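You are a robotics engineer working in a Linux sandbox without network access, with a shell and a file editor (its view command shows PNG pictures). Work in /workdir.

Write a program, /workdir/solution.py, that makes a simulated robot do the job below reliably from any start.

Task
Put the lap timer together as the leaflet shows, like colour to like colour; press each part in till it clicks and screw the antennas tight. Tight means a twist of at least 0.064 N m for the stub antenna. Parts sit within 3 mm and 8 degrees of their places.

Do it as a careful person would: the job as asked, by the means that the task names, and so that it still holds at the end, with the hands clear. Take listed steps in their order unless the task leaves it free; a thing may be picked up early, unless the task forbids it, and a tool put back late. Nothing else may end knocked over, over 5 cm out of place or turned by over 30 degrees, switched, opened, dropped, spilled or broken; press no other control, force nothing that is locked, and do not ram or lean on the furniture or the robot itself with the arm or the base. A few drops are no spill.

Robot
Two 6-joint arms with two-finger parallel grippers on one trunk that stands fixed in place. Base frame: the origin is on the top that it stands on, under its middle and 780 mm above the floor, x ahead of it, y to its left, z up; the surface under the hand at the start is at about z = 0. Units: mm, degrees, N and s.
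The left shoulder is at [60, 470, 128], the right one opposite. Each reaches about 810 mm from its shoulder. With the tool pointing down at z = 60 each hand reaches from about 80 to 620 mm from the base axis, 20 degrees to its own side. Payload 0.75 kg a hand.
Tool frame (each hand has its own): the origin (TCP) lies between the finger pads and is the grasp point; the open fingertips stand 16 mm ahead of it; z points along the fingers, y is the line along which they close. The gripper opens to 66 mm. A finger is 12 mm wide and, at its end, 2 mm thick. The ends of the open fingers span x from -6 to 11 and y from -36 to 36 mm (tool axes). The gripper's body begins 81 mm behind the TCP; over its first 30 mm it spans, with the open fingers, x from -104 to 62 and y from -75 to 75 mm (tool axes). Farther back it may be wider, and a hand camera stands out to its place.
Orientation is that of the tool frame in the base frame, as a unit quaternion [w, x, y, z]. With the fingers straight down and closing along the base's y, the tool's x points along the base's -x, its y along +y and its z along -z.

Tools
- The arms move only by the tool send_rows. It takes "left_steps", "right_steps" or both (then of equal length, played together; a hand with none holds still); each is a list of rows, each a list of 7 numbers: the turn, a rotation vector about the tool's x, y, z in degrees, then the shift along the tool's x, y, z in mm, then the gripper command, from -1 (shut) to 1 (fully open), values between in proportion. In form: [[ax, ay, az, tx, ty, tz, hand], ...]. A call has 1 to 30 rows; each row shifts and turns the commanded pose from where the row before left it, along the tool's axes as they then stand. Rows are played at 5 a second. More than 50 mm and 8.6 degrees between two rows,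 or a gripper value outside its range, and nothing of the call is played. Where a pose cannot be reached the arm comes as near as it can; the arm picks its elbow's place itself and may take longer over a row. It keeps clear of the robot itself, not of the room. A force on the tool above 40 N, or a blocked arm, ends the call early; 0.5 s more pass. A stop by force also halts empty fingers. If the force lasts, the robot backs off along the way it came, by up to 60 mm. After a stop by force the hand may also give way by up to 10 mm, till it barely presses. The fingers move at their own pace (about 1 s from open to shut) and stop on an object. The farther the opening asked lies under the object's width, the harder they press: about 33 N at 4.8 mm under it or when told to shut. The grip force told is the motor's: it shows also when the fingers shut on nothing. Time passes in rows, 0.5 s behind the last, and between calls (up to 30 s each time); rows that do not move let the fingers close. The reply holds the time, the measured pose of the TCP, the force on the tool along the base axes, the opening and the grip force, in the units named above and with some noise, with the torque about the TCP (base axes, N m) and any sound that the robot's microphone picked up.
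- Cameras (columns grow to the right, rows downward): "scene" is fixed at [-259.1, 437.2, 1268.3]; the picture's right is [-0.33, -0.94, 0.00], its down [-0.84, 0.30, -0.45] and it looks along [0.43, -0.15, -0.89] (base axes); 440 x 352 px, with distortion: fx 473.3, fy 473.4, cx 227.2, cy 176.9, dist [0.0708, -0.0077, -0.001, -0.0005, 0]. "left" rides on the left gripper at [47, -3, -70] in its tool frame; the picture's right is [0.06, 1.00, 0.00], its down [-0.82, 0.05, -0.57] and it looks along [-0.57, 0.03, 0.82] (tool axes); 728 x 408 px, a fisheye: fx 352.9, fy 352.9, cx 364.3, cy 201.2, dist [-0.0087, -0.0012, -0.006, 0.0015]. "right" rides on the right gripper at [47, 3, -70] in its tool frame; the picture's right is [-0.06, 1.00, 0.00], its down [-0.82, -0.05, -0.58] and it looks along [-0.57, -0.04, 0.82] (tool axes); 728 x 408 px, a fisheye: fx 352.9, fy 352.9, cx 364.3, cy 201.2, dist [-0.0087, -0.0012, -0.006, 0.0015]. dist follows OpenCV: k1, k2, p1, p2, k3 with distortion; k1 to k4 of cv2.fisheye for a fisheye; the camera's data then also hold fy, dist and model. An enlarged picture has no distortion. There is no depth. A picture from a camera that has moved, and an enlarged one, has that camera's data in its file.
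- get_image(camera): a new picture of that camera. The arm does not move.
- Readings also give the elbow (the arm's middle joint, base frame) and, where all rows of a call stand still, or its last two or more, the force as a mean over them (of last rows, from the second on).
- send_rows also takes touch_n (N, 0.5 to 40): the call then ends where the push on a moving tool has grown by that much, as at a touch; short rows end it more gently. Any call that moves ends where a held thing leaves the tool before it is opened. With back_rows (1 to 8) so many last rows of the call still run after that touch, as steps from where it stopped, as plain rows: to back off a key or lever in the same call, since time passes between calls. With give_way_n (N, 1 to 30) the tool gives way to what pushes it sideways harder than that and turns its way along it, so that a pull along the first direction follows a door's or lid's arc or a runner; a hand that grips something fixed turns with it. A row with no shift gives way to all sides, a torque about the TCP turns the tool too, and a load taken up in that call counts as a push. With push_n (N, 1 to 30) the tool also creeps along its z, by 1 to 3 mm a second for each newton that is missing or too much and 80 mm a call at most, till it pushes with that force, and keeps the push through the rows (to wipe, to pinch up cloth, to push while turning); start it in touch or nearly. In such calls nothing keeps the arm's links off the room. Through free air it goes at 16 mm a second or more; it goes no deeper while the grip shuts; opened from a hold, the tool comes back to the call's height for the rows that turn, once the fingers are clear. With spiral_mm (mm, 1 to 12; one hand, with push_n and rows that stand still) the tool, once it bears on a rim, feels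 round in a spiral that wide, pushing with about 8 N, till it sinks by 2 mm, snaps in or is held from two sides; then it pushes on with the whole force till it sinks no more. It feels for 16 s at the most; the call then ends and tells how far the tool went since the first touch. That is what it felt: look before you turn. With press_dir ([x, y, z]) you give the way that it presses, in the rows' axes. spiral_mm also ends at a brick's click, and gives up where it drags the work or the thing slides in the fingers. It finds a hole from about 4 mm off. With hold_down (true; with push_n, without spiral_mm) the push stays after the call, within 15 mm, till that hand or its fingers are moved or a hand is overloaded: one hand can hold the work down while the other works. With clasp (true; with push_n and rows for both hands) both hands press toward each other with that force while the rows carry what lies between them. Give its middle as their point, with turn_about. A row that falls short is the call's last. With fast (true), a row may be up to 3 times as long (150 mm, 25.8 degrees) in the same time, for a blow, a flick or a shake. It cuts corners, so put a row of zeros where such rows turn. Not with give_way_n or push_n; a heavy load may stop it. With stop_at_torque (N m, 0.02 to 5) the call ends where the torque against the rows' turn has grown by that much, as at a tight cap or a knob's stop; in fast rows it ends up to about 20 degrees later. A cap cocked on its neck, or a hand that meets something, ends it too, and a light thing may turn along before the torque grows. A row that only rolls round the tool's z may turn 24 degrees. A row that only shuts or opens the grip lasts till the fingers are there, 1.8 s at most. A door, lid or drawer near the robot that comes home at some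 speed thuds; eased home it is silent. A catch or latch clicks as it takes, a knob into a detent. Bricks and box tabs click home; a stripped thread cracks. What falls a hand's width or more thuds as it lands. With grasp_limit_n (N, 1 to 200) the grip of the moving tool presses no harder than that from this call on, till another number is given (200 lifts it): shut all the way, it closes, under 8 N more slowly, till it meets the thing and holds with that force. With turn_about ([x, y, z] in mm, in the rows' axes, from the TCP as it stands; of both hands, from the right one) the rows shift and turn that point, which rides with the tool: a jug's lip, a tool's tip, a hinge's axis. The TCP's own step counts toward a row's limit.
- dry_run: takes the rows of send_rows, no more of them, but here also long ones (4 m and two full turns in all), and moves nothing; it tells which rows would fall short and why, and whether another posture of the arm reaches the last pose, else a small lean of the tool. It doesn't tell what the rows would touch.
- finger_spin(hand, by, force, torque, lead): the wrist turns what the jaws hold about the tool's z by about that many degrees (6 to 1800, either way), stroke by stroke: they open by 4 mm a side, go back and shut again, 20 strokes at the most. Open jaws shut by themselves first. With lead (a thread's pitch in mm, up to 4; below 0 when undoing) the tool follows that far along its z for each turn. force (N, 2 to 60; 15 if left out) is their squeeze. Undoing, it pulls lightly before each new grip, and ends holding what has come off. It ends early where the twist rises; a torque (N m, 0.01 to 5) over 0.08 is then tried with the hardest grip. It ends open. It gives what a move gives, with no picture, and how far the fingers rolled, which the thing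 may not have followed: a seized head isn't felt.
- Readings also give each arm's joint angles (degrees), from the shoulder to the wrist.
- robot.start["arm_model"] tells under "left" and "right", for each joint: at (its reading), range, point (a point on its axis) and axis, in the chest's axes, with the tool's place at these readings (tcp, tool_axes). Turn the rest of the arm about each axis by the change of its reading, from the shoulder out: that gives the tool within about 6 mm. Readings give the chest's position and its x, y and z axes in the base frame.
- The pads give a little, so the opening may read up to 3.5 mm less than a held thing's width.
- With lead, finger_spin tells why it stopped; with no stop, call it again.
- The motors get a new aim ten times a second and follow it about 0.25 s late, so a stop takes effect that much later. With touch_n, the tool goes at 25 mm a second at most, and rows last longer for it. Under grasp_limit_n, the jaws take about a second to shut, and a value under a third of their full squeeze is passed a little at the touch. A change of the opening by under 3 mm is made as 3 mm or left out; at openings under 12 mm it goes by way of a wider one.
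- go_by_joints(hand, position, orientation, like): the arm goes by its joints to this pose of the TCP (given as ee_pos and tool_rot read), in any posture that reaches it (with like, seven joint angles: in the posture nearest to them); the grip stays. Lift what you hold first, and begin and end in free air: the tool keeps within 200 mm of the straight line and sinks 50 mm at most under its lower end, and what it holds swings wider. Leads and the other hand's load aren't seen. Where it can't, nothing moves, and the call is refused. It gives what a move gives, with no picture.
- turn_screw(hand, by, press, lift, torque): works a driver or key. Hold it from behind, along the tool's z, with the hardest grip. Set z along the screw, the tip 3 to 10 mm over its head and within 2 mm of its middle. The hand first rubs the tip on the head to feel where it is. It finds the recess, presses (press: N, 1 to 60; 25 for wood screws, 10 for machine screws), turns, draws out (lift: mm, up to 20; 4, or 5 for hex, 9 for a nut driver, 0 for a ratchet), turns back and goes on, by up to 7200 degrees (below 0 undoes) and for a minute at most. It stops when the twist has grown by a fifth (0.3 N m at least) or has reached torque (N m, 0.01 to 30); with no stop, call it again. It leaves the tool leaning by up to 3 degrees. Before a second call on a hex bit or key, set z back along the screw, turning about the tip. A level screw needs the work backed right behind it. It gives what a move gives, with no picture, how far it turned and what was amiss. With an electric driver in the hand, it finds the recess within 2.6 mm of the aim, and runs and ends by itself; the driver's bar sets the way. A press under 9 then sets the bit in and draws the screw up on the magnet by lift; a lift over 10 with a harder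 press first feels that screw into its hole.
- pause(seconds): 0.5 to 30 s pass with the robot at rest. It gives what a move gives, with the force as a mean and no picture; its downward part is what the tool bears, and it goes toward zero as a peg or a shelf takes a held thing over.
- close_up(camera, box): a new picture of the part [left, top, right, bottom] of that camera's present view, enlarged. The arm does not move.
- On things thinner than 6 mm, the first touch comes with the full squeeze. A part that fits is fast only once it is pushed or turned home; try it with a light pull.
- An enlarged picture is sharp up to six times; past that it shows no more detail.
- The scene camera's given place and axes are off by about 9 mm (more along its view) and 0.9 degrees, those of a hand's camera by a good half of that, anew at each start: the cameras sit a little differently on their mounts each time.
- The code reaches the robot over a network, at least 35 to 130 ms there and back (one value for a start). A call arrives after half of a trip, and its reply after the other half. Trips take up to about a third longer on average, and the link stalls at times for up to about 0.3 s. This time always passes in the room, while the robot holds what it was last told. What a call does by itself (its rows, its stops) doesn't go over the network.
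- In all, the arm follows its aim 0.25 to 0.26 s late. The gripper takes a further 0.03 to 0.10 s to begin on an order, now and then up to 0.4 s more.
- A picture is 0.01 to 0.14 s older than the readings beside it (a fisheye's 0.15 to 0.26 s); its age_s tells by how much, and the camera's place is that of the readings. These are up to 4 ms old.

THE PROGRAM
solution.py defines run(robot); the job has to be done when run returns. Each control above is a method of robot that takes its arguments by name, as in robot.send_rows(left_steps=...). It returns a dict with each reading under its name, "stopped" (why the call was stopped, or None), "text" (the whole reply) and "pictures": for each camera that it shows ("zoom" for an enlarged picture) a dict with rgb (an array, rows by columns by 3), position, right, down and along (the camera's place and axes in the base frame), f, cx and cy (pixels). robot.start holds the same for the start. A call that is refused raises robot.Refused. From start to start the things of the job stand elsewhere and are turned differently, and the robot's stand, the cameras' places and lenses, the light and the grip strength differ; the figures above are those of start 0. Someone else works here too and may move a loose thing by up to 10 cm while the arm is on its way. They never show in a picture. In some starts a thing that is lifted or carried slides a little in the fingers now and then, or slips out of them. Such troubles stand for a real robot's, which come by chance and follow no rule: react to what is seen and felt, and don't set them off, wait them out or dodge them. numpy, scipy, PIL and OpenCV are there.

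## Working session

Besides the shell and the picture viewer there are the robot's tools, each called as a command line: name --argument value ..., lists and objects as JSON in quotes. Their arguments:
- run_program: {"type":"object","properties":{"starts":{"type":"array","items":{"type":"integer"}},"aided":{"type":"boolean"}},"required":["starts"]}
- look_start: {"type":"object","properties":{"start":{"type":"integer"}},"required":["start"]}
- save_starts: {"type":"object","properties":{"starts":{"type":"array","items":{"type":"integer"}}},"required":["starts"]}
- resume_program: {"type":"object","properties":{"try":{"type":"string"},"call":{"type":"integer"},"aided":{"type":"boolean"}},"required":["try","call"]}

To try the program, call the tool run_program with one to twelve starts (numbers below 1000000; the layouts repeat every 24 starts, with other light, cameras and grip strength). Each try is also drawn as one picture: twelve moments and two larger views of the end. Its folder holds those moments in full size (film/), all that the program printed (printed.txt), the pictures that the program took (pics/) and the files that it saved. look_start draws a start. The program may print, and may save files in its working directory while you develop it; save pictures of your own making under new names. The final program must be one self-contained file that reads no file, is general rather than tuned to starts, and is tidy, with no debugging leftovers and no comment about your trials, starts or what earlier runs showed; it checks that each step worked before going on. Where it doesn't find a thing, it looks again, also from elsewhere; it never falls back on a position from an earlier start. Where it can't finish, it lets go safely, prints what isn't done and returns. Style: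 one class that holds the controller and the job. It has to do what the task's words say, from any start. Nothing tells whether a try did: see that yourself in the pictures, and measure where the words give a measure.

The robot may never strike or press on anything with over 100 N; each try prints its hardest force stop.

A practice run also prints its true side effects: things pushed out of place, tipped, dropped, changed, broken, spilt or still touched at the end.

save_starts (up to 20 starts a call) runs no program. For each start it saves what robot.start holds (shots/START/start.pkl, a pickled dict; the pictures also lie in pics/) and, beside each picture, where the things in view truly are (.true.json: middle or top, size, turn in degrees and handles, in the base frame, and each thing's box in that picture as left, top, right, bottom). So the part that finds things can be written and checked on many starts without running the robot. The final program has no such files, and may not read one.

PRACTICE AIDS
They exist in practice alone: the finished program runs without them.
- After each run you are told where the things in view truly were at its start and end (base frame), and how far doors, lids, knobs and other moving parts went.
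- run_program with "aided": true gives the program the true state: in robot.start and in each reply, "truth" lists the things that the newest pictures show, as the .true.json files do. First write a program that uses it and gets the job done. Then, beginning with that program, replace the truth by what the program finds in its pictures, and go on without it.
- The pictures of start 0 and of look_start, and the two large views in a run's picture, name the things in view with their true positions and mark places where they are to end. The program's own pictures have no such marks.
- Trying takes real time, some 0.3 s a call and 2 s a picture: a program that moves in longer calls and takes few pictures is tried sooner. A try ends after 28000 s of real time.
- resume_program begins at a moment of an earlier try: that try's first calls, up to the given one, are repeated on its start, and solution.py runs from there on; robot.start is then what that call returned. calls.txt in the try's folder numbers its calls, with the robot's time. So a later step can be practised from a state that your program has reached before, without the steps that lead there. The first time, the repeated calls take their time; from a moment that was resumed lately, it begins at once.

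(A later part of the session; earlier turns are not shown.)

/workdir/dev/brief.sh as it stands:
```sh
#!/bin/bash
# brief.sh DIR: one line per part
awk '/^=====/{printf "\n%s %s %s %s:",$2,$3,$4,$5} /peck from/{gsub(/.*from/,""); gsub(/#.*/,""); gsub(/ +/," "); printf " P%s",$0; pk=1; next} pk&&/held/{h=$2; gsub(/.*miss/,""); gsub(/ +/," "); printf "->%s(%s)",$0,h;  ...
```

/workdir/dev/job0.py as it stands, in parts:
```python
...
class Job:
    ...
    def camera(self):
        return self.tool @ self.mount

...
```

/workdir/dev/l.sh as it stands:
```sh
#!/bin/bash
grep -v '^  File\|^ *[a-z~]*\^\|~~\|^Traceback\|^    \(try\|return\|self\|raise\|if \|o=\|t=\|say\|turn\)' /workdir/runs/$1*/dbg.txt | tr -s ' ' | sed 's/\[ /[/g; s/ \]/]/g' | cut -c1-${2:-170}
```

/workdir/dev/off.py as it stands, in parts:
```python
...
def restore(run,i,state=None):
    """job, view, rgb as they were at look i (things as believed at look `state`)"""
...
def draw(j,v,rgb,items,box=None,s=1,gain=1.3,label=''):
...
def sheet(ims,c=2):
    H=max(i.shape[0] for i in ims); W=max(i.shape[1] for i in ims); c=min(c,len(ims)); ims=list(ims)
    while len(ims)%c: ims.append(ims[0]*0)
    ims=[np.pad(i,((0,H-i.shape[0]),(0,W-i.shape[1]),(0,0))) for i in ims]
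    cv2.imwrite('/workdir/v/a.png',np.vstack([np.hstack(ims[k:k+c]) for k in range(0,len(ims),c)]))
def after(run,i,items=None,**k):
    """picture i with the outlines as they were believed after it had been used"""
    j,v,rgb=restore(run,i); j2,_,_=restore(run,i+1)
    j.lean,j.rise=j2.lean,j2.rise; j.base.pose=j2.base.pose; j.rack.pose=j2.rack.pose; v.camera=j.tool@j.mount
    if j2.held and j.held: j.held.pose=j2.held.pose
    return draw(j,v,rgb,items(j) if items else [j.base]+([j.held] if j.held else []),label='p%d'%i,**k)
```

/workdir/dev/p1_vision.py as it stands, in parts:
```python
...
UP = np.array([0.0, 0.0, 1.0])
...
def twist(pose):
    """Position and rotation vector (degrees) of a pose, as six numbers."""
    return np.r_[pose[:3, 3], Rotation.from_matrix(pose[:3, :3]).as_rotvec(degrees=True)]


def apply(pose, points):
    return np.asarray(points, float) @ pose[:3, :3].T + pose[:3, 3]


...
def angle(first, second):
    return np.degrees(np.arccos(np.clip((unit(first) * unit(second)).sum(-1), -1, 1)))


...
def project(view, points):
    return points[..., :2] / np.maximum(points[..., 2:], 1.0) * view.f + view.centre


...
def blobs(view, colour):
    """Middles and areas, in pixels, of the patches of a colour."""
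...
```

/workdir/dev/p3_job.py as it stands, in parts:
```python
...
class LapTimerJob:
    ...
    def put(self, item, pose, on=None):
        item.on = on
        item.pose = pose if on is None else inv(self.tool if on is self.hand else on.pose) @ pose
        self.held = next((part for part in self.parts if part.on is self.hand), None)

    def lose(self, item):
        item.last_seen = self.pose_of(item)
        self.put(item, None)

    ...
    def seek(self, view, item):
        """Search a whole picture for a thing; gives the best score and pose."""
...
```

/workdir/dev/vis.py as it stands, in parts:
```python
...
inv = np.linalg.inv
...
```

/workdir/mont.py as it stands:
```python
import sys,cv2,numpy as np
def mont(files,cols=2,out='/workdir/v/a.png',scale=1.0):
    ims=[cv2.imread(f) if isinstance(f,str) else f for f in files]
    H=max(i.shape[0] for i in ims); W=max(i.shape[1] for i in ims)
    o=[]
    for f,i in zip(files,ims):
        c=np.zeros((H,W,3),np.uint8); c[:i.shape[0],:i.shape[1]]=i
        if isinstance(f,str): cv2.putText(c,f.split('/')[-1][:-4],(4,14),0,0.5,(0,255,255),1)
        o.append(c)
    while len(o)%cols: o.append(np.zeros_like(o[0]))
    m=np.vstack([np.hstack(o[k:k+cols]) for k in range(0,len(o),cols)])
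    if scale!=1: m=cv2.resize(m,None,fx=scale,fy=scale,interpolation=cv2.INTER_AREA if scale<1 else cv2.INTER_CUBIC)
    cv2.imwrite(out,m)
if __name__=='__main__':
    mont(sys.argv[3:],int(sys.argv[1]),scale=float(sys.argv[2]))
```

```bash
cd /workdir/dev && ./l.sh 036_start35 175 | awk '/===== beeper/{f=1} f' | grep -v 'travelled' | head -75; python3 show.py 036_start35 51 54 55 56 57 58 59 60 -raw -c 4 -s 0.5
```

```text
===== beeper #168 p48
 grip cost 227 DETOUR tool [170.4 52.7 21.8 8.4 23.2 177.2] open 31 3.1s
 p48 base 1.00 0 [293.7 295.1 2.9] lean [-1.7 -0.8] rise 1.5 
 p48 rack 0.89 713 [303.9 96.8 0.7] lean [0.3 0.3] rise 2.7 
 p49 seek beeper 0.99 [184.6 62.8 7.9 -130.3 1.9 123.3] 0s
 grip cost 221 DETOUR tool [168.3 66.3 18.6 4.6 23.7 175.9] open 31 2.9s
 p50 sight 0.99/149 [184.7 61.8 8.4 -131. 1.3 123.3]
 p51 sight 0.96/182 [184. 61.7 9.3 -131.3 1.3 123.]
 p52 sight 0.99/211 [184. 61.1 10.4 -131.2 1.2 123.1]
 p53 sight 1.00/212 [184.2 61.3 10.4 131.2 -1.1 -123.3]
 p54 sight 0.98/210 [184.2 61.4 10.8 -131.1 1.4 123.]
 grip #190 t 255.2 tool [168.6 64.6 20.9 3.6 24.2 176.5] F [1.56, -3.97, -0.62] T [0.18, 0.14, -0.03] w 20.2 elb 338.9
SET DOWN
 p55 base 1.00 0 [293.7 295.1 2.9] lean [0.3 0.3] rise 2.7 
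 p55 rack 0.71 584 [304.4 100.4 1.9] lean [0.3 -0.1] rise 2.1 
 ! call 197 ["stopped in row 13: touch"]
===== beeper #200 p56
 grip cost 154 DETOUR tool [180.5 58.9 19.4 0.1 9.2 0.1] open 42 4.8s
 p56 base 0.52 116 [277. 300. 3.] lean [-1.8 -1.1] rise 2.2 multi 0.52 
 p56 rack 0.77 518 [299.9 93.6 0.6] lean [-1.7 -1.2] rise 2.5 
 p57 seek beeper 0.27 [188.3 42.9 11.7 -68.6 68.1 70.2] 1s
 p57 seek beeper 0.38 [178.9 55.1 2.7 -0.8 51.3 1.1] 0s
TROUBLE the beeper is not where it was
===== beeper #205 p58
 p58 base 0.78 458 [275.1 300.3 3.3] lean [-2.1 -0.5] rise 2.7 
 p58 rack 0.76 547 [299. 94.3 1.4] lean [-2.1 -0.4] rise 2.7 
 p58 seek beeper 0.49 [45.9 -371.7 13.1 19.5 87.8 -19.7] 1s
 p59 base 0.65 288 [274.9 299.6 2.6] lean [-2.2 -0.9] rise 2.4 
 p59 rack 0.72 527 [298.3 90.5 1.] lean [-2.2 -0.9] rise 2.3 
 p59 seek beeper 0.72 [164.9 52. 3.1 0.5 50.6 -0.6] 1s
 grip cost 68 tool [182.7 51.7 21.7 59.3 -0.6 169.3] open 42 0.4s
 p60 base 1.00 33 [274.9 299.6 2.6] lean [0.3 -0.1] rise 2.1 
 p60 rack 0.82 532 [304.2 97.2 2.1] lean [-0.5 -1.1] rise 3.7 
 p61 seek beeper 0.83 [189.8 58.1 -0.9 74.9 4.2 -155.9] 1s
 grip cost 153 DETOUR tool [177.9 56.7 19.1 -13.1 -1.6 -172.1] open 42 4.3s
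 p62 sight 0.91/161 [191.9 57.4 -1.3 68.2 2.1 -159.4]
 p63 sight 0.98/181 [190.4 57.2 -1.8 66.6 2. -160.1]
 p64 sight 0.91/222 [189.8 57.1 -1.3 66.5 2.5 -160.]
 p65 sight 0.95/222 [189.6 57.2 -1.1 66.4 2.7 -159.9]
 p66 sight 0.93/223 [189.8 57.4 -1. 66.5 2.7 -159.9]
 grip #235 t 330.4 tool [181. 56.6 19.1 -22.3 -2.5 -172.] F [-1.24, 3.68, 0.8] T [0.07, 0.05, 0.01] w 20.5 elb 298.1
SET DOWN
 p67 base 1.00 0 [274.9 299.6 2.6] lean [0.3 -0.1] rise 2.1 
 p67 rack 0.76 687 [302.8 96.6 0.7] lean [-0. 0.1] rise 1.7 
 ! call 242 ["stopped in row 10: touch"]
===== beeper #245 p68
 grip cost 156 DETOUR tool [183. 52.9 24.4 -3.2 8.5 45.3] open 31 5.2s
 p68 base 0.85 253 [276.6 297.2 2.7] lean [-1.6 -1.2] rise 2.4 
 p68 rack 0.72 337 [300.4 89.9 1.] lean [-1.5 -1.2] rise 2.5 
 p69 seek beeper 0.33 [186.9 41.5 13.3 -69.7 70.1 68.3] 1s
 p69 seek beeper 0.54 [175.8 59.7 11.8 0.4 90.3 -0.4] 2s
TROUBLE the beeper is not where it was
===== beeper #250 p70
 p70 base 0.76 458 [274.8 300.7 3.3] lean [-2. -0.4] rise 2.8 
 p70 rack 0.74 544 [299.8 94.2 1.6] lean [-2. -0.4] rise 2.9 
 p70 seek beeper 0.85 [188.9 61.4 3.1 62.3 19.3 -133.1] 1s
 grip cost 154 DETOUR tool [181.3 56.2 25. -3.3 9.5 34.9] open 31 4.7s
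 p71 base 0.74 83 [277.1 298.3 2.8] lean [-1.5 -1.2] rise 2.4 
 p71 rack 0.77 356 [300.4 90.7 1.2] lean [-1.5 -1.2] rise 2.4 
 p72 seek beeper 0.36 [316.3 227.3 17.1 -60.8 24.6 122.9] 1s
 p72 seek beeper 0.49 [189.7 42.8 11. -73. 66.7 73.2] 0s
TROUBLE the beeper is not where it was
===== beeper #256 p73
 p73 base 0.75 471 [275.2 300.8 3.3] lean [-2. -0.3] rise 2.8 
 p73 rack 0.74 533 [299.8 94.3 1.6] lean [-2. -0.3] rise 2.9 
 p73 seek beeper 0.87 [188.8 61.3 3.5 63. 18.9 -133.6] 1s
 grip cost 154 DETOUR tool [181.1 56.2 25.4 -3.3 9.2 34.2] open 31 3.9s
 p74 base 0.78 78 [277. 298.3 2.7] lean [-1.5 -1.2] rise 2.4 
 p74 rack 0.80 382 [300.5 91.1 1.1] lean [-1.5 -1.2] rise 2.4 
 p75 seek beeper 0.32 [189.3 43.6 10.2 -74.8 65.9 74.4] 1s
 p75 seek beeper 0.45 [188.3 42.7 10.6 -67.4 70.1 67.7] 0s
TROUBLE the beeper is not where it was
===== beeper #262 p76
 p76 base 0.79 456 [274.8 301.1 3.3] lean [-2.1 -0.3] rise 2.9 
 p76 rack 0.75 532 [299.7 94.5 1.6] lean [-2.1 -0.3] rise 2.9 
(728, 728, 3)
```

View /workdir/v/a.png

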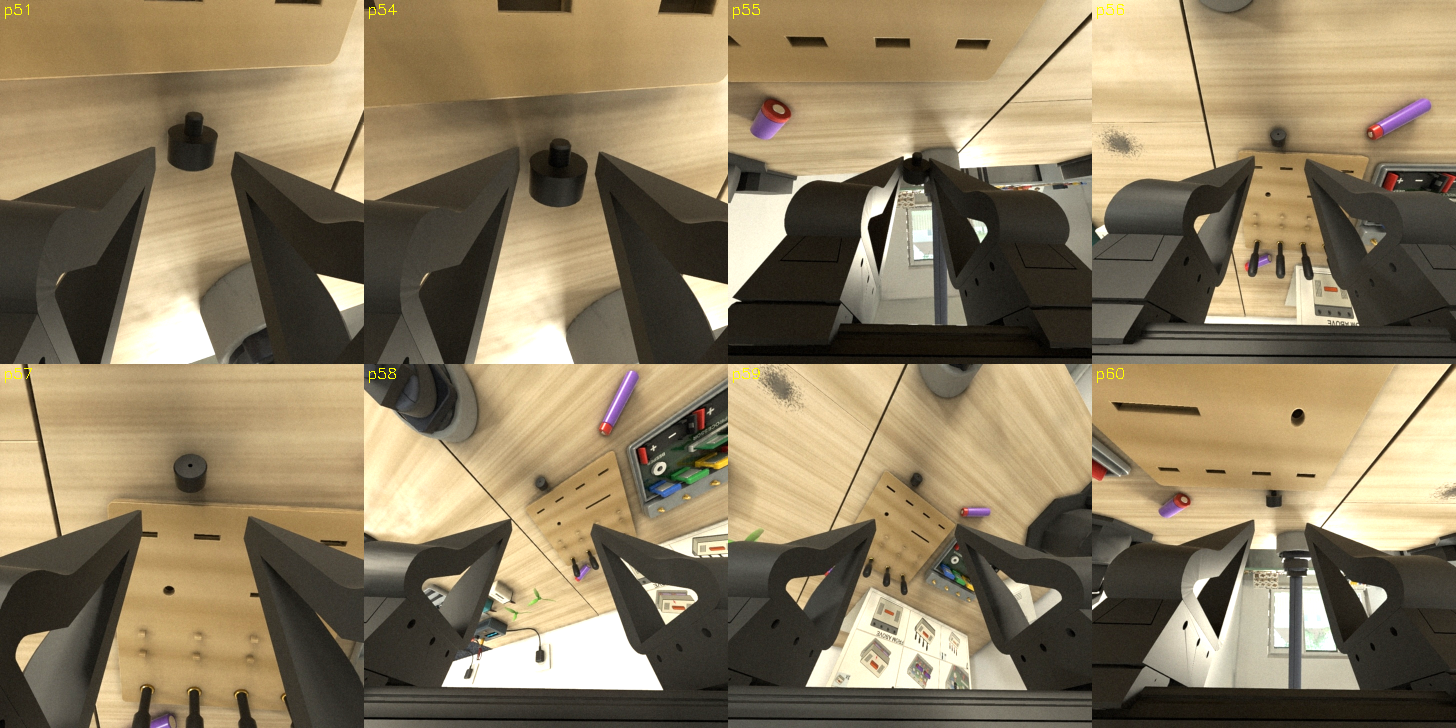

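```bash
cd /workdir/dev && python3 - <<'E'
from off import *
ims=[]
for i in (57,69,72,75):
    j,v,rgb=restore('036_start35',i); B=j.parts[5]
    if B.pose is not None: j.lose(B)
    m,a=blobs(v,'black'); print(i,j.gain,[(x.round().tolist(),int(y)) for x,y in zip(m,a)])
    s,p=j.seek(v,B); print(s,twist(p)); j.put(B,p)
    c=project(v,apply(inv(v.camera)@p,(0,0,15))).astype(int)
    box=(c[0]-80,max(0,c[1]-80),160,160)
    ims.append(draw(j,v,rgb,[B],box=box,s=2.2)); x,y,w,h=box
    ims.append(cv2.resize(cv2.cvtColor(np.clip(v.hsv[y:y+h,x:x+w,2]*2,0,255).astype(np.uint8),cv2.COLOR_GRAY2BGR),None,fx=2.2,fy=2.2))
    print(v.hsv[y:y+h:12,x:x+w:12,2].astype(int))
sheet(ims,4)
E
```

```text
57 [1.1 1.1 1.1] [([380.0, 202.0], 65), ([381.0, 239.0], 1636), ([263.0, 317.0], 25), ([117.0, 518.0], 44783), ([517.0, 333.0], 53), ([525.0, 340.0], 64), ([537.0, 343.0], 35), ([554.0, 353.0], 25), ([685.0, 358.0], 70), ([542.0, 362.0], 35), ([553.0, 364.0], 124), ([521.0, 363.0], 41), ([571.0, 366.0], 25), ([529.0, 372.0], 35), ([546.0, 372.0], 30), ([520.0, 378.0], 46), ([648.0, 547.0], 34460), ([567.0, 385.0], 198), ([542.0, 390.0], 71), ([584.0, 390.0], 40), ([518.0, 405.0], 25), ([564.0, 416.0], 48), ([531.0, 432.0], 42), ([605.0, 434.0], 57), ([535.0, 448.0], 79), ([338.0, 451.0], 150), ([248.0, 449.0], 40), ([510.0, 461.0], 65), ([539.0, 471.0], 35), ([543.0, 484.0], 164), ([650.0, 500.0], 50), ([544.0, 510.0], 162), ([553.0, 505.0], 64), ([556.0, 532.0], 274), ([544.0, 536.0], 48), ([569.0, 583.0], 1237), ([575.0, 577.0], 25), ([559.0, 594.0], 25), ([198.0, 615.0], 30), ([574.0, 615.0], 35), ([591.0, 633.0], 66), ([570.0, 632.0], 30), ([576.0, 643.0], 78), ([596.0, 646.0], 48), ([287.0, 694.0], 1729), ([389.0, 695.0], 1607), ([598.0, 656.0], 30), ([490.0, 697.0], 1471), ([592.0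, 663.0], 25), ([603.0, 665.0], 35), ([583.0, 668.0], 40), ([571.0, 669.0], 25), ([574.0, 677.0], 57), ([582.0, 678.0], 35), ([171.0, 678.0], 25), ([607.0, 684.0], 63), ([175.0, 690.0], 82), ([592.0, 697.0], 35), ([610.0, 699.0], 70), ([584.0, 700.0], 36), ([618.0, 719.0], 53), ([588.0, 723.0], 91), ([604.0, 726.0], 18)]
0.3033998841691524 [180.9  41.3  12.  -51.4  79.2  51.3]
[[146 143 135 133 121 114 107 109 114 117 119 127 132 136]
 [147 140 134 127 115  99  87  80  98 103 118 127 128 133]
 [153 141 138 123 107  53  54  55  57  68 112 121 128 131]
 [146 138 128 123  72  56  62   9  61  61 110 116 124 133]
 [144 134 128 118  83  57  66  63  68  56 114 122 128 131]
 [147 138 125 117 103  37  59  69  37  43 106 124 129 136]
 [130 128 119 110  96  37  30  30  34  46 107 115 122 127]
 [112 110 102 102  92  46  34  32  34  68  87 100 107 110]
 [111 107 102 101  97  85  72  66  63  70  86  94 100 104]
 [127 124 109 108 103  82  76  63  55  56  76  81  83  93]
 [145 144 141 137 138 137 126 129 118 120 132 145 148 147]
 [144 141 140 138 135 138 133 130 126 123 130 131 136 135]
 [145 144 146 138 137 139 134 132 136 128 134 134 134 134]
 [153 149 150 145 141 139 136 137 137 137 133 132 132 134]]
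69 [1.1 1.1 1.1] [([125.0, 1.0], 15), ([1.0, 185.0], 27), ([390.0, 214.0], 54), ([377.0, 248.0], 1541), ([479.0, 316.0], 39), ([473.0, 327.0], 63), ([596.0, 477.0], 30469), ([313.0, 328.0], 25), ([124.0, 564.0], 34750), ([485.0, 405.0], 100), ([216.0, 415.0], 30), ([217.0, 422.0], 70), ([210.0, 466.0], 40), ([506.0, 504.0], 46), ([515.0, 519.0], 59), ([2.0, 575.0], 40), ([197.0, 576.0], 35), ([534.0, 618.0], 30), ([487.0, 680.0], 4801), ([165.0, 663.0], 60), ([514.0, 662.0], 44), ([708.0, 704.0], 2084), ([416.0, 706.0], 836), ([559.0, 682.0], 25), ([569.0, 688.0], 40), ([573.0, 712.0], 30), ([483.0, 724.0], 72), ([576.0, 722.0], 25)]
0.3695814548895248 [188.2  42.6  10.7 -71.   67.3  71.8]
[[127 138 147 147 134 139 130 129 126 125 129 129 141 138]
 [127 117 131 133 138 126 120 107 106 111 112 128 133 148]
 [117 119 110 117 118 116  63  57  56  86 105 119 134 139]
 [103 107 110 104 103  90  63  62  59  57  79 112 128 136]
 [141  95 108 107  88  63  69  66  62  58  57 114 126 134]
 [145 128  92  98  89  49  41  72  70  67  50 116 128 136]
 [142 140 116  81  79  38  30  30  37  42 114 124 130 140]
 [142 142 142 108  65  54  29  34  40  61 122 129 137 139]
 [141 144 135 136  93  57  64  48  67 108 125 136 141 145]
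 [144 142 137 134 129  84  60  81  91 104 128 139 145 143]
 [145 137 133 134 129 125  98  77  95 108 123 134 140 145]
 [ 74  86 136 134 127 126 131 111  92 107 120 129 138 150]
 [ 60  81 135 133 133 132 131 134 109  98 110 121 131 146]
 [ 67  67 133 139 136 137 136 136 141 114 113 116 127 133]]
72 [1.1 1.1 1.1] [([131.0, 2.0], 20), ([392.0, 205.0], 57), ([385.0, 241.0], 1348), ([1.0, 322.0], 21), ([505.0, 342.0], 30), ([657.0, 521.0], 25155), ([517.0, 376.0], 98), ([128.0, 565.0], 32948), ([555.0, 558.0], 11828), ([174.0, 428.0], 55), ([182.0, 428.0], 30), ([199.0, 436.0], 82), ([185.0, 437.0], 35), ([212.0, 445.0], 25), ([156.0, 574.0], 61), ([517.0, 638.0], 360), ([505.0, 665.0], 293), ([502.0, 687.0], 733), ([304.0, 701.0], 996)]
0.43285438520470293 [300.3 232.4  17.4  -0.2  50.1   0.2]
[[157 155 117 118 120  92  84 105  81  58  55  38  34  38]
 [164 102 113 121  96  92 110  65 106  56  55  42  35  36]
 [107 118 112  83  89 115  71 122  30  53  54  48  35  36]
 [125 117  75  95  89  78 127  22  78  57  54  53  35  34]
 [117  74  98  73  75 109  51  52 105  99  55  58  41  34]
 [ 78  94  99  98  34 113  75  17 114  84  56  60  50  33]
 [ 97  94 101 131 102  66  23  81 105  94  60  57  53  37]
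 [ 98  99 109 130 143 108  60  29  86 110  58  61  59  39]
 [103 135 130 127 129 127 104  47  44 128  97  61  57  47]
 [134 131 126 105 114 127 128 123  82 144 161  59  60  52]
 [156 141 129 189 173 124 126 127 123 154 149  58  61  60]]
75 [1.1 1.1 1.1] [([404.0, 199.0], 544), ([385.0, 241.0], 1506), ([226.0, 251.0], 25), ([599.0, 527.0], 52352), ([2.0, 348.0], 43), ([141.0, 553.0], 46061), ([250.0, 545.0], 30), ([244.0, 566.0], 30), ([234.0, 652.0], 1861), ([177.0, 615.0], 59), ([505.0, 679.0], 861), ([312.0, 699.0], 1195), ([219.0, 673.0], 69), ([215.0, 687.0], 80), ([546.0, 688.0], 52)]
0.4042126438263655 [300.4 230.6  17.3  -0.5  51.5   0.7]
[[138 139 134  99 100  99  62  82  46  50  46  30  28  31]
 [145 142  95 105 107  62  77  73  58  47  47  39  33  27]
 [144  93  95  97  61  84  63  77  70  50  47  38  31  29]
 [100 105  96  64  89  57  79  40  28  49  47  46  31  31]
 [110  92  76  90  57  89  41  42  72  49  46  49  32  26]
 [100  76  84  79  27  93  71  18  65  47  46  47  39  28]
 [100  82  87 100  86  48  14  68  61  86  46  49  40  29]
 [ 91  87  88 122 123  96  65  27  26 109  51  48  48  29]
 [112  86 113 115 112 109 100  38  35 122  54  53  48  35]
 [122 117 110 104 103 109 116 107  62 119  60  53  51  37]
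 [137 124 117 108 127 105 112 114 107 132 112  53  53  45]]
```

View /workdir/v/a.png

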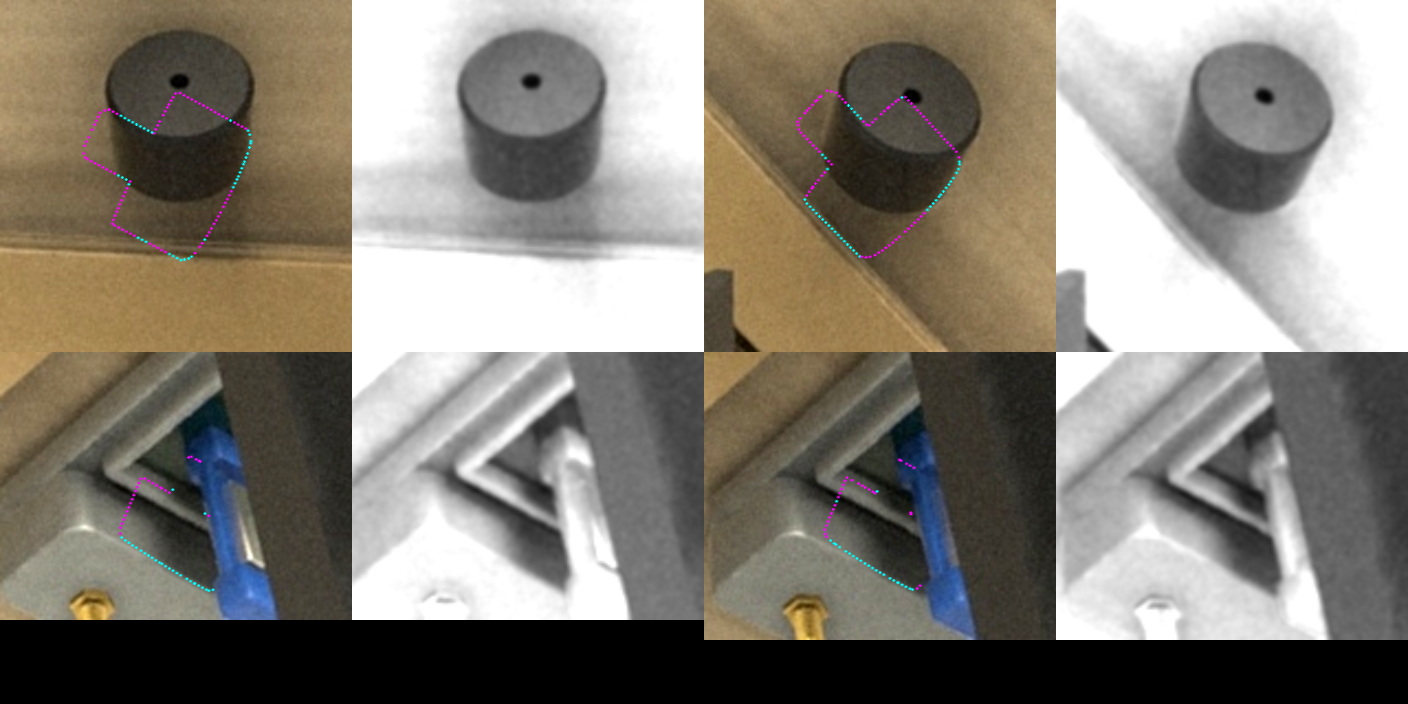

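```bash
cd /workdir/dev && for s in 40 43 28; do echo "#### $s"; ./brief.sh ../runs/036_start$s* | cut -c1-420; done
```

```text
#### 40

red card #10 p5: P [-0.1 0.1 0.7] -> [-0.4 0. -2.3](0.87) snap seat 0.98 229 [18.3 57. 12.2 0. 4.1 0.5] off 0.9
yellow card #38 p13: P [-0.4 -0. 1.1] -> [-0.1 0.1 -2.5](0.91) snap seat 1.00 229 [18.3 19. 11.9 -0. 1.3 0.3] off 0.6
green card #69 p21: P [0.1 0.3 1.8] -> [ 0.1 0. -2.5](0.93) snap seat 0.98 185 [ 18.6 -19. 11.7 0.4 -0.8 0.8] off 0.4
blue card #107 p30: P [1. 0.4 1.1] -> [-0. 0.2 -2.1](0.91) snap seat 0.95 222 [ 18.5 -57. 11.7 0.2 0.4 0.3] off 0.3
processor #144 p39 : P [-0.5 -0.3 1.5] -> [-0.6 0.1 -2.8](0.74) snap seat 0.77 375 [-14.8 27. 12.2 -0.3 -0.5 -0.2] off 0.9
beeper #179 p47 : P [1.1 0.3 2.5] -> [-1.1 1.1 -0.9](0.85) P [0. 0.3 2.1] -> [-2.1 -0.3 -1. ](0.96) P [1. 0. 0.4] -> [-0.9 0.7 -1. ](0.93) P [-0.1 -0.6 1.1] -> [-2.4 1.6 -0.9](1.00) P [-0.1 0.6 1.9] -> [-2.4 -0.4 -0.9](0.86) P [ 0.3 -1.6 1. ] -> [-1.3 0. -1.1](1.00) P [ 1. -0.3 2. ] -> [-0.4 -0. -1.1](1.00) P [-1.7 -0.5 1.5] -> [-3. 0.7 -0.9](0.80) TROUBLE the beeper did not go into its place
beeper #289 p67 : P [-0.3 0.6 1.7] -> [-1. -0.2 -1. ](0.81) P [0.3 0.4 1.7] -> [-2. 0.8 -0.9](0.81) P [1.3 0.4 2.8] -> [-1.7 0.9 -0.8](0.89) P [-0.8 -0. 2.1] -> [-1.6 -1.1 -1. ](0.96) P [-0.5 2.6 1.8] -> [-1.8 1.9 -0.8](0.85) P [ 0.2 -0.7 2. ] -> [-1.3 -0.5 -1. ](0.81) P [1. 0.3 1.5] -> [ 0.6 -1.4 -1.2](0.85) P [-1.5 0.4 3.2] -> [-3.4 1. -0.8](0.93) TROUBLE the beeper did not go into its place
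beeper #360 p79 : SLID P [-0.3 -0.2 2. ] -> [-1.8 -0.9 -1.4](0.65) P [-0. -0.1 1.5] -> [-1.8 0.8 -2.3](0.69) TROUBLE the beeper did not click
beeper #385 p85 : P [0.5 0.9 1.7] -> [-1. -0.2 -1.7](0.69) TROUBLE the beeper did not click
beeper #408 p91 : SLID SLID P [-0.3 0.1 1.7] -> [ 0. -0. -2.8](1.00) snap seat 1.00 20 [-13.6 -51.1 10.5 0.7 -0.1 45. ] off 0.2
cell #428 p96 : P [-0. -2.2 4.3] -> [-2.5 1.2 -4.4](0.77) snap seat 0.92 276 [-51.4 39.5 24.5 2.9 -0. -0.1] off 1.1
cell #483 p109 : P [-0.6 -1.8 3.7] -> [-1.5 1.3 -5. ](0.78) snap seat 0.99 270 [-51.5 -38.5 24.2 2.4 -8. 0.1] off 0.9
hood #538 p122 : SLID P [-1. -2.3 8.3] -> [ 1.5 0.7 -4. ](0.91) snap seat 0.95 881 [-17.3 -0. 10.5 0. 0. -0. ] off 0.0
antenna #591 p134 : P [-0.4 -1.3 2.4] -> [-0.5 0.6 -1.3](0.97) 220 219 220 220 162T 4T seat 0.96 213 [62.3 66.1 27.9 0.3 -0.8 0. ] off 0.4
antenna #678 p147 : P [-0.3 0.1 1. ] -> [-0. 0. -3.2](0.95) 219 219 219 220 143T 7T seat 0.97 216 [62.3 21.8 27.8 0.3 -0.7 0. ] off 0.5
antenna #753 p158 : P [-0.3 1.6 0.9] -> [-0. 1. -0.4](0.92) 220 219 220 219 145T 8T seat 0.99 220 [ 62.3 -22.1 27.7 0.6 -0.8 0. ] off 0.6
antenna #838 p171 : P [-0.5 -0.6 0.8] -> [-0.2 -0.6 -1.9](0.97) 220 220 219 220 170T 3T seat 0.94 217 [ 62.3 -66. 27.2 0.3 -0.8 -0. ] off 1.0
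#### 43

red card #10 p5: P [-0.6 -0.4 1.5] -> [-0. 0.1 -2.3](0.90) snap seat 0.97 218 [18.4 57.1 12.3 0.5 4.7 -1. ] off 0.9
yellow card #43 p13: P [0. 0.5 1.6] -> [-0.1 -0.1 -2.5](0.90) snap seat 1.00 219 [18.3 19. 12.1 0.5 3.3 -0.4] off 0.8
green card #75 p21: P [0.2 0.1 1.9] -> [ 0.2 -0. -1.3](0.89) snap seat 0.86 215 [ 18.4 -19. 11.7 0.3 1.8 0.2] off 0.4
blue card #110 p30: P [ 0. -0. 0.7] -> [ 0.1 -0.1 -1.2](0.92) snap seat 0.87 219 [ 18.6 -57. 11.9 0.6 2.4 0.3] off 0.6
processor #141 p39 : P [ 0.3 -0. 1.4] -> [-0.1 -0.1 -1.3](0.75) snap seat 0.77 373 [-14.7 27. 12. -0. 0. -0.3] off 0.7
beeper #176 p48 : P [ 0.5 -0. 2.3] -> [ 0.8 -0.7 0.5](0.93) P [ 0.3 -1.1 2.3] -> [-0.6 -0.1 -0.5](0.98) snap seat 1.00 54 [-13.5 -51. 11. 0.7 1.4 0. ] off 0.7
cell #225 p60 : SLID P [ 0.1 -2.4 4.2] -> [-1.1 0.5 -6.1](0.79) snap seat 0.97 333 [-51.6 39.3 24.1 2.8 -0. -0.2] off 0.6
cell #270 p72 : P [-0.6 -2.2 4.5] -> [-0.9 1.1 -4. ](0.62) snap seat 0.99 276 [-51.5 -38.3 23.8 3. 0. 0. ] off 0.7
hood #323 p84 : P [-2.2 -2.6 8.3] -> [-1. -1.4 -2. ](0.87) P [-2.9 -2.9 8.2] -> [-0.9 -0.6 -1.9](0.81) TROUBLE the hood did not click
hood #372 p97 : P [-3.5 -2.9 7.8] -> [ 0.5 -2.1 -1.7](0.79) P [-1.4 -1.8 8.9] -> [ 1.2 0.4 -3.7](0.78) snap seat 0.92 881 [-17.3 -0. 10.5 -0. 0. -0. ] off 0.0
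antenna #411 p104 : P [0.5 0.3 1. ] -> [-0.5 -0.4 -2.9](0.93) 219 219 220 219 170T 1T seat 0.89 209 [62.3 66.1 27.6 0.1 -0.9 0. ] off 0.6
antenna #482 p115 : P [0.1 0.3 1.7] -> [-0.5 0.2 -4.7](0.86) 220 220 220 219 158T 10T seat 0.96 212 [62.4 21.9 27.7 0.5 -1.2 0. ] off 0.5
antenna #548 p126 : P [0.1 0.1 1.2] -> [-0.6 -0.2 -3.8](0.90) 219 220 220 219 166T 9T seat 0.91 213 [ 62.4 -22.2 27.5 0.5 -1.1 -0. ] off 0.8
antenna #615 p137 : P [0.4 0.2 0.8] -> [-0.7 0.3 -3.8](0.90) 220 220 220 220 205T 6T seat 0.91 205 [ 62.3 -66.1 27.4 0.2 -1.3 -0. ] off 0.8
#### 28

red card #10 p5: P [-0.3 -0. 1.5] -> [-0.2 0.2 -2.2](0.88) snap seat 1.00 224 [18.3 57. 12.1 -0. 3.1 0. ] off 0.7
yellow card #46 p13: P [-0.2 -0.1 2.1] -> [ 1.9 -1.2 0.3](0.87) P [-0.2 0.5 1.7] -> [-0.3 -0. -2.4](0.88) snap seat 0.99 215 [18.4 19. 11.8 0.1 -0.4 0.2] off 0.5
green card #89 p22: P [-1.7 1. 1.3] -> [ 0.5 1.1 -1.3](0.95) P [-0.2 0.1 1.1] -> [-0. -0.3 -1.1](0.94) P [0.1 0.8 1. ] -> [ 0.3 -0.2 -3.2](0.93) snap seat 0.80 189 [ 17.9 -19. 11.6 0. 0.8 0.2] off 0.6
blue card #149 p34: P [-0.5 0.1 1.2] -> [-0. -0.1 -1.8](0.85) snap seat 0.83 221 [ 18.4 -57. 11.7 0.1 1.1 -0.3] off 0.4
processor #183 p43 : SLID P [-0.8 -0.3 1.9] -> [ 2.2 -1.7 -0.4](0.81) P [-1.6 1.2 0.4] -> [ 0.1 -0. -1.6](0.72) snap seat 0.91 371 [-15.1 27. 12. 0. 4.3 0.2] off 0.8
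beeper #227 p53 : P [ 1.4 -0.9 2.1] -> [-0.2 0.4 -3.6](1.00) snap seat 1.00 19 [-13.6 -51. 10.4 -0.2 0.3 -15. ] off 0.1
cell #266 p63 : P [ 0.2 -2.2 4.2] -> [-1.9 0.1 -6.9](0.69) snap seat 0.96 277 [-51.7 39.5 24.3 2.9 -8. -0.4] off 1.0
cell #320 p75 : P [ 0.2 -5. 3.7] -> [-0.8 1. -5.6](0.67) snap seat 0.91 259 [-51.4 -38.7 24.6 2.6 0. -0.5] off 1.1
hood #378 p87 : P [-1.9 -2.7 7.7] -> [ 0.6 1.6 -5. ](0.87) snap seat 0.96 886 [-17.4 -0. 10.5 -0.1 0.2 0. ] off 0.1
antenna #424 p100 : P [0.5 0.5 1.4] -> [ 0.4 0.2 -1.2](0.80) 220 219 220 220 171T 13T seat 0.88 204 [62.3 66. 27.6 -0. -0.9 0. ] off 0.7
antenna #504 p112 : P [ 0.1 -1.8 2.5] -> [ 1.3 -1. -0.4](0.82) P [ 1.5 -0.6 1.8] -> [ 0.6 0. -0.9](0.89) 220 219 219 219 136T 7T seat 0.87 202 [62.4 21.9 27.6 0.2 -1.1 0. ] off 0.6
antenna #596 p127 : P [0.3 0.3 0.9] -> [ 1.2 -0.9 -0.8](0.79) P [0.6 0.2 2.4] -> [ 1.1 -1.2 -0.8](0.80) P [ 0.7 -0.2 1.4] -> [ 1.1 -0.9 -0.8](0.81) P [-0.8 -0.2 1.7] -> [-0.6 -1. -0.9](0.87) P [0.2 1.2 1.5] -> [ 3.2 -0.1 -0.6](0.77) P [ 1.5 -1.6 2.6] -> [ 2. -2.6 -0.7](0.78) P [1.4 0.3 1.8] -> [ 3.2 -1.3 0.2](0.72) P [-1.5 0.6 1.5] -> [ 1.2 -0.8 -0.6](0.80) TROUBLE the antenna did not go into its place
antenna #668 p142 : P [ 0.2 -0.5 0.9] -> [ 0.4 -0.5 -1.3](0.87) 220 219 220 219 161T 2T seat 0.91 207 [ 62.3 -22.1 27.5 0.3 -1. 0. ] off 0.7
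antenna #729 p151 : P [ 2.9 -0.8 3.2] -> [ 1.8 -1.9 -0.3](0.87) P [ 0.3 -0.8 2.5] -> [ 0.3 0.8 -1.4](0.86) 219 219 220 220 146T 15T seat 0.85 207 [ 62.3 -66.1 27.5 0.2 -1.1 -0. ] off 0.7
```

```bash
cd /workdir/dev && ./l.sh 036_start40 175 | awk '/===== beeper/{f=1} /===== cell/{f=0} f' | grep -v 'travelled' | cut -c1-140 | sed -n '1,52p;88,135p'; python3 - <<'E'
from off import *
ims=[after('036_start40',i,box=(170,130,400,400),s=0.9,gain=1.8) for i in (56,57,58,65,81,83,84,94)]
sheet(ims,4)
E
```

```text
===== beeper #179 p47
 grip cost 323 DETOUR tool [494.4 68.5 21.4 24.1 -21.2 -60.4] open 31 3.0s
 p47 base 1.00 0 [296.4 297.2 -2.] lean [-2.4 -2.4] rise -0.1 
 p47 rack 0.90 251 [267.4 84.2 1.5] lean [-2.4 -2.3] rise -0.3 
 p48 seek beeper 0.98 [505.3 76.7 4.2 -0.4 0.2 -2.2] 0s
 grip cost 94 tool [501. 74.5 28.9 31.3 7.5 -149.3] open 42 1.9s
 p49 sight 0.93/157 [503.6 78.2 2. -0.3 0.4 -2.2]
 p50 sight 0.97/192 [503.8 78.1 2.6 -0.3 0.4 -2.2]
 p51 sight 0.95/239 [503. 77.1 2.4 -2.3 2.1 -2.2]
 p52 sight 0.93/224 [502.6 76.8 1.6 -3.9 3.6 -2.2]
 p53 sight 0.87/229 [502. 76.2 0.7 -5.1 4.9 -2.2]
 grip #208 t 267.1 tool [500.1 75.3 26.8 26.1 3.7 -150.3] F [1.1, -1.89, 1.37] T [-0.08, 0.0, 0.02] w 20.6 elb 262.1
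 p54 base 0.83 326 [303.9 295.8 -1.5] lean [-3.2 -1.3] rise -5.3 
 held 0.85 0.85/5 [6.1 0.2 -25.5 -34. -9.1 146.6] miss [-11.7 -1.9 26.9]
 p55 base 0.82 304 [303.8 296. -1.5] lean [-3.2 -1.1] rise -5.5 
 held 0.89 0.89/1 [6.6 0. -25.3 -33.9 -9.1 146.7] miss [-1.4 0. 14.2]
 p56 base 0.80 272 [303.9 295.7 -1.7] lean [-3.1 -0.9] rise -5.5 
 held 1.00 1.00/1 [6.6 0. -25.3 -33.9 -9.1 146.7] miss [-0.8 1.7 6.]
 peck from [1.1 0.3 2.5] #226
 p57 base 0.80 257 [304. 295.7 -1.8] lean [-3.2 -0.9] rise -5.6 
 held 0.85 0.85/1 [6.6 0. -25.3 -33.9 -9.1 146.7] miss [-1.1 1.1 -0.9]
 peck from [0. 0.3 2.1] #234
 p58 base 0.81 257 [304.2 295.7 -1.8] lean [-3.1 -0.8] rise -5.6 
 held 0.96 0.96/1 [6.6 0. -25.3 -33.9 -9.1 146.7] miss [-2.1 -0.3 -1.]
 peck from [1. 0. 0.4] #242
 p59 base 0.79 255 [304.1 295.6 -1.8] lean [-3.1 -0.8] rise -5.7 
 held 0.93 0.93/1 [6.6 0. -25.3 -33.9 -9.1 146.7] miss [-0.9 0.7 -1.]
 p60 base 0.82 257 [304.1 295.7 -1.8] lean [-3.1 -0.7] rise -5.5 
 held 1.00 1.00/1 [6.6 0. -25.3 -33.9 -9.1 146.7] miss [-0.8 0.6 -1.]
 peck from [-0.1 -0.6 1.1] #252
 p61 base 0.84 261 [303.9 295.7 -1.8] lean [-3.1 -0.8] rise -5.5 
 held 1.00 1.00/1 [6.6 0. -25.3 -33.9 -9.1 146.7] miss [-2.4 1.6 -0.9]
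 peck from [-0.1 0.6 1.9] #260
 p62 base 0.82 257 [304.2 295.6 -1.8] lean [-3.1 -0.8] rise -5.8 
 held 0.86 0.86/1 [6.6 0. -25.3 -33.9 -9.1 146.7] miss [-2.4 -0.4 -0.9]
 peck from [0.3 -1.6 1.] #268
 p63 base 0.81 254 [304.3 295.7 -1.8] lean [-3.1 -0.8] rise -5.7 
 held 1.00 1.00/1 [6.6 0. -25.3 -33.9 -9.1 146.7] miss [-1.3 0. -1.1]
 peck from [1. -0.3 2.] #276
 p64 base 0.83 250 [304.1 295.7 -1.8] lean [-3.1 -0.8] rise -5.6 
 held 1.00 1.00/1 [6.6 0. -25.3 -33.9 -9.1 146.7] miss [-0.4 -0. -1.1]
 p65 base 0.82 246 [304.1 295.8 -1.8] lean [-3.1 -0.7] rise -5.6 
 held 0.96 0.96/1 [6.6 0. -25.3 -33.9 -9.1 146.7] miss [-0.4 -0.1 -1.2]
 peck from [-1.7 -0.5 1.5] #286
 p66 base 0.81 267 [304.1 295.7 -1.8] lean [-3.1 -0.8] rise -5.8 
 held 0.80 0.80/5 [6.3 -0. -25.5 -34. -9.1 146.6] miss [-3. 0.7 -0.9]
TROUBLE the beeper did not go into its place
===== beeper #289 p67
 p67 base 0.84 295 [302.8 296.5 -1.6] lean [-3.2 -1.] rise -5.7 
 held 0.93 0.93/1 [6.6 0. -25.3 -33.9 -9.1 146.7] miss [-0.5 -0.8 30.1]
 p68 base 0.85 220 [303.2 296.3 -1.7] lean [-3.2 -1.] rise -5.6 
 held 0.93 0.93/1 [6.6 0. -25.3 -33.9 -9.1 146.7] miss [-3.2 1.3 12.8]
 held 0.77 0.77/1 [8.4 0.4 -27.8 -34.3 -9.3 146.6] miss [-0.3 1.3 7.2]
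 peck from [-0.3 -0.2 2.] #372
 p82 base 0.81 219 [303.6 296.1 -1.8] lean [-3.1 -1.] rise -5.7 
 held 0.65 0.65/1 [8.4 0.4 -27.8 -34.3 -9.3 146.6] miss [-1.8 -0.9 -1.4]
 peck from [-0. -0.1 1.5] #379
 p83 base 0.81 222 [303.6 295.8 -1.8] lean [-3.1 -1.] rise -5.5 
 held 0.69 0.69/1 [8.4 0.4 -27.8 -34.3 -9.3 146.6] miss [-1.8 0.8 -2.3]
 before #381 t 456.1 tool [285. 241.8 45.6 24. 17.8 -104.9] F [-0.1, -1.0, 2.3] T [0.11, 0.09, 0.06] w 20.3 elb 355.2
 ! call 382 ["stopped in row 10: touch"]
 pushed #383 t 460.2 tool [285.9 243.7 45.2 24.6 18.6 -105.1] F [-2.04, 3.06, -0.15] T [-0.07, -0.06, -0.09] w 20.3 elb 355.2
 p84 base 0.79 223 [303.6 295.9 -1.8] lean [-3.1 -1.] rise -5.5 
 held 0.69 0.69/1 [8.4 0.4 -27.8 -34.3 -9.3 146.6] miss [-3. 3.7 -3.]
TROUBLE the beeper did not click
===== beeper #385 p85
 p85 base 0.82 314 [302.4 296.6 -1.6] lean [-3.3 -0.9] rise -5.6 
 held 0.57 0.57/1 [8.4 0.4 -27.8 -34.3 -9.3 146.6] miss [-0. -1.1 34.7]
 p86 base 0.85 245 [303.2 296.2 -1.7] lean [-3.2 -0.9] rise -5.7 
 held 0.69 0.69/1 [8.4 0.4 -27.8 -34.3 -9.3 146.6] miss [-0.7 0.7 12.5]
 p87 base 0.81 231 [303.5 296.1 -1.8] lean [-3.2 -0.9] rise -5.8 
 held 0.65 0.65/1 [8.4 0.4 -27.8 -34.3 -9.3 146.6] miss [-0.5 -0.2 7.2]
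 peck from [0.5 0.9 1.7] #398
 p88 base 0.80 230 [303.5 296. -1.8] lean [-3.1 -1.] rise -5.7 
 held 0.69 0.69/1 [8.4 0.4 -27.8 -34.3 -9.3 146.6] miss [-1. -0.2 -1.7]
 p89 base 0.79 215 [303.9 296.1 -1.8] lean [-3.1 -1.] rise -5.6 
 held 0.69 0.69/1 [8.4 0.4 -27.8 -34.3 -9.3 146.6] miss [-0.7 -1. -2.7]
 before #402 t 478.1 tool [286.2 240.5 45.2 24. 17.3 -105.] F [-0.7, 0.6, 2.7] T [0.17, 0.07, 0.04] w 20.3 elb 355.0
 ! call 403 ["stopped in row 9: touch"]
 pushed #404 t 481.9 tool [287.7 241.6 44.2 24.3 17.5 -104.9] F [-1.89, 2.76, -0.72] T [-0.08, -0.11, -0.08] w 20.3 elb 356.0
 p90 base 0.79 220 [303.6 295.9 -1.9] lean [-3. -1.] rise -5.6 
 held 0.62 0.62/1 [8.4 0.4 -27.8 -34.3 -9.3 146.6] miss [-0.7 1.1 -3.8]
 before #405 t 481.9 tool [285.9 242.4 44.2 23.9 17.4 -105.] F [-1.89, 2.76, -0.72] T [-0.08, -0.11, -0.08] w 20.3 elb 356.0
 ! call 406 ["stopped in row 20: touch"]
 pushed #407 t 488.1 tool [288.2 239.3 38.1 24.7 15. -105.2] F [-0.44, 0.73, -0.73] T [-0.07, -0.06, -0.08] w 20.3 elb 356.1
TROUBLE the beeper did not click
===== beeper #408 p91
 p91 base 0.82 318 [302.6 296.6 -1.5] lean [-3.2 -1.] rise -5.6 
 held 0.06 0.90/13 SLID[0.9 0.1 -4.6 -0. 11.5 -0.] [3.6 0.5 -24.5 -19.4 -5.4 148.9] miss [0.2 1.1 36.3]
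 p92 base 0.82 261 [301.7 297.9 -1.9] lean [-2.9 -1.3] rise -3.5 
 held 0.67 0.98/13 SLID[2.8 -0.3 -3.1 -0. 6.1 -0.] [-0.8 0.2 -21.7 -11.5 -3.3 149.6] miss [-0.3 2.4 20.1]
 p93 base 0.83 229 [301.2 297.5 -2.] lean [-2.7 -1.4] rise -2.3 
 held 0.98 0.98/1 [-1.1 0.1 -21.4 -11.3 -3.1 149.7] miss [0.9 1.2 8.7]
 peck from [-0.3 0.1 1.7] #420
 p94 base 0.84 206 [301.5 297.6 -2.1] lean [-2.6 -1.7] rise -2.0 
 held 1.00 1.00/1 [-1.1 0.1 -21.6 -11.3 -3.1 149.6] miss [0. -0. -2.8]
 before #422 t 504.4 tool [284.4 243.3 37.7 8.1 4.8 -106.6] F [0.3, 0.3, 3.0] T [0.12, 0.06, 0.01] w 20.3 elb 391.1
 ! call 423 ['heard: snap', "stopped in row 12: touch"]
 pushed #424 t 508.9 tool [283.3 244.6 32.9 8.5 5.9 -107.1] F [-2.78, 2.76, -3.91] T [-0.07, -0.27, -0.05] w 20.3 elb 388.9
 p95 base 0.78 228 [299.4 299.8 -3.4] lean [-2.7 -2.1] rise -2.6 
```

View /workdir/v/a.png

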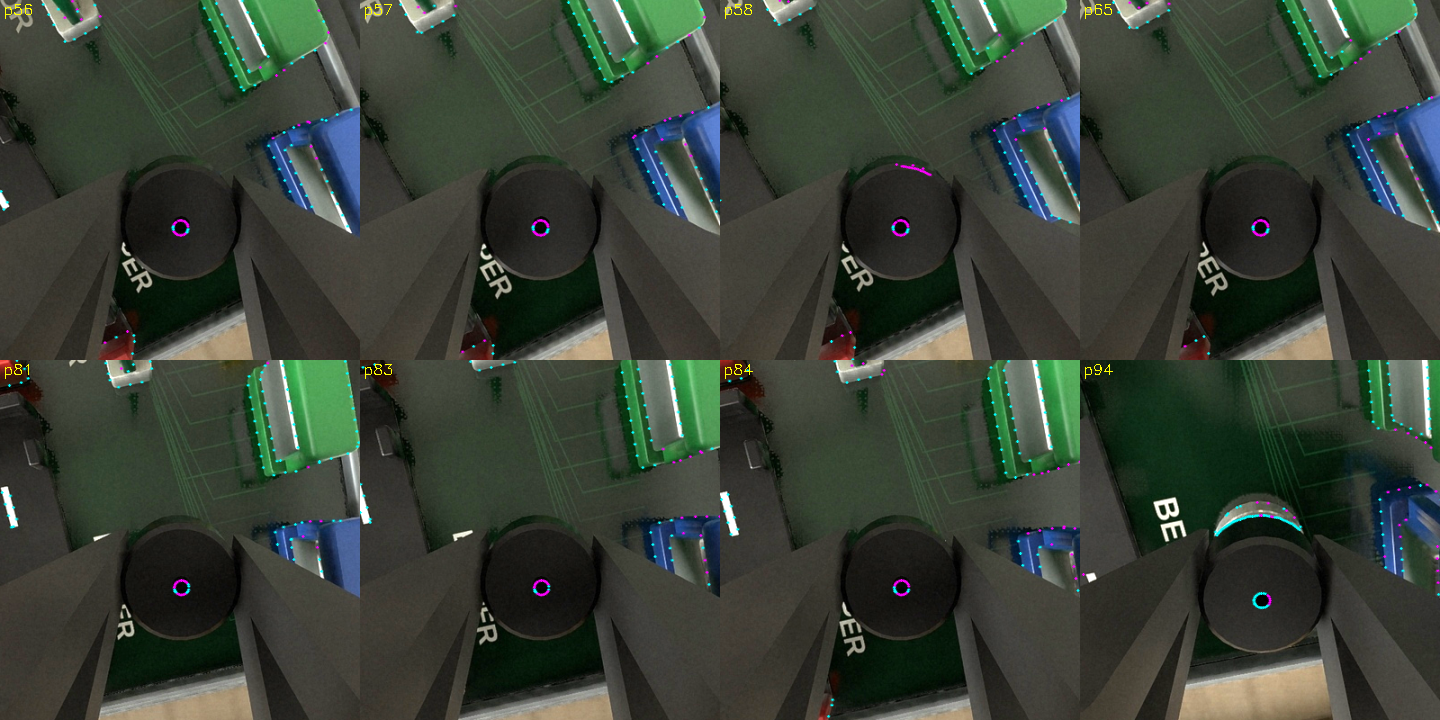

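```bash
cd /workdir/dev && python3 - <<'E'
from off import *
ims=[]
for i in (49,50,51,52,53):
    j,v,rgb=restore('036_start40',i); j2,_,_=restore('036_start40',i+1); B=j.parts[5]
    if i<53: j.put(B,j2.parts[5].pose)
    c=project(v,apply(inv(v.camera)@B.pose,(0,0,15))).astype(int)
    ims.append(draw(j,v,rgb,[B],box=(c[0]-110,max(0,c[1]-110),220,220),s=2,gain=2,label='p%d'%i))
    print(i,angle(v.camera[:3,3]-apply(B.pose,(0,0,15)),UP))
sheet(ims,3)
E
```

```text
49 2.715053773518612
50 3.3172699918449036
51 11.142828632594243
52 12.267634781168299
53 14.520625565527853
```

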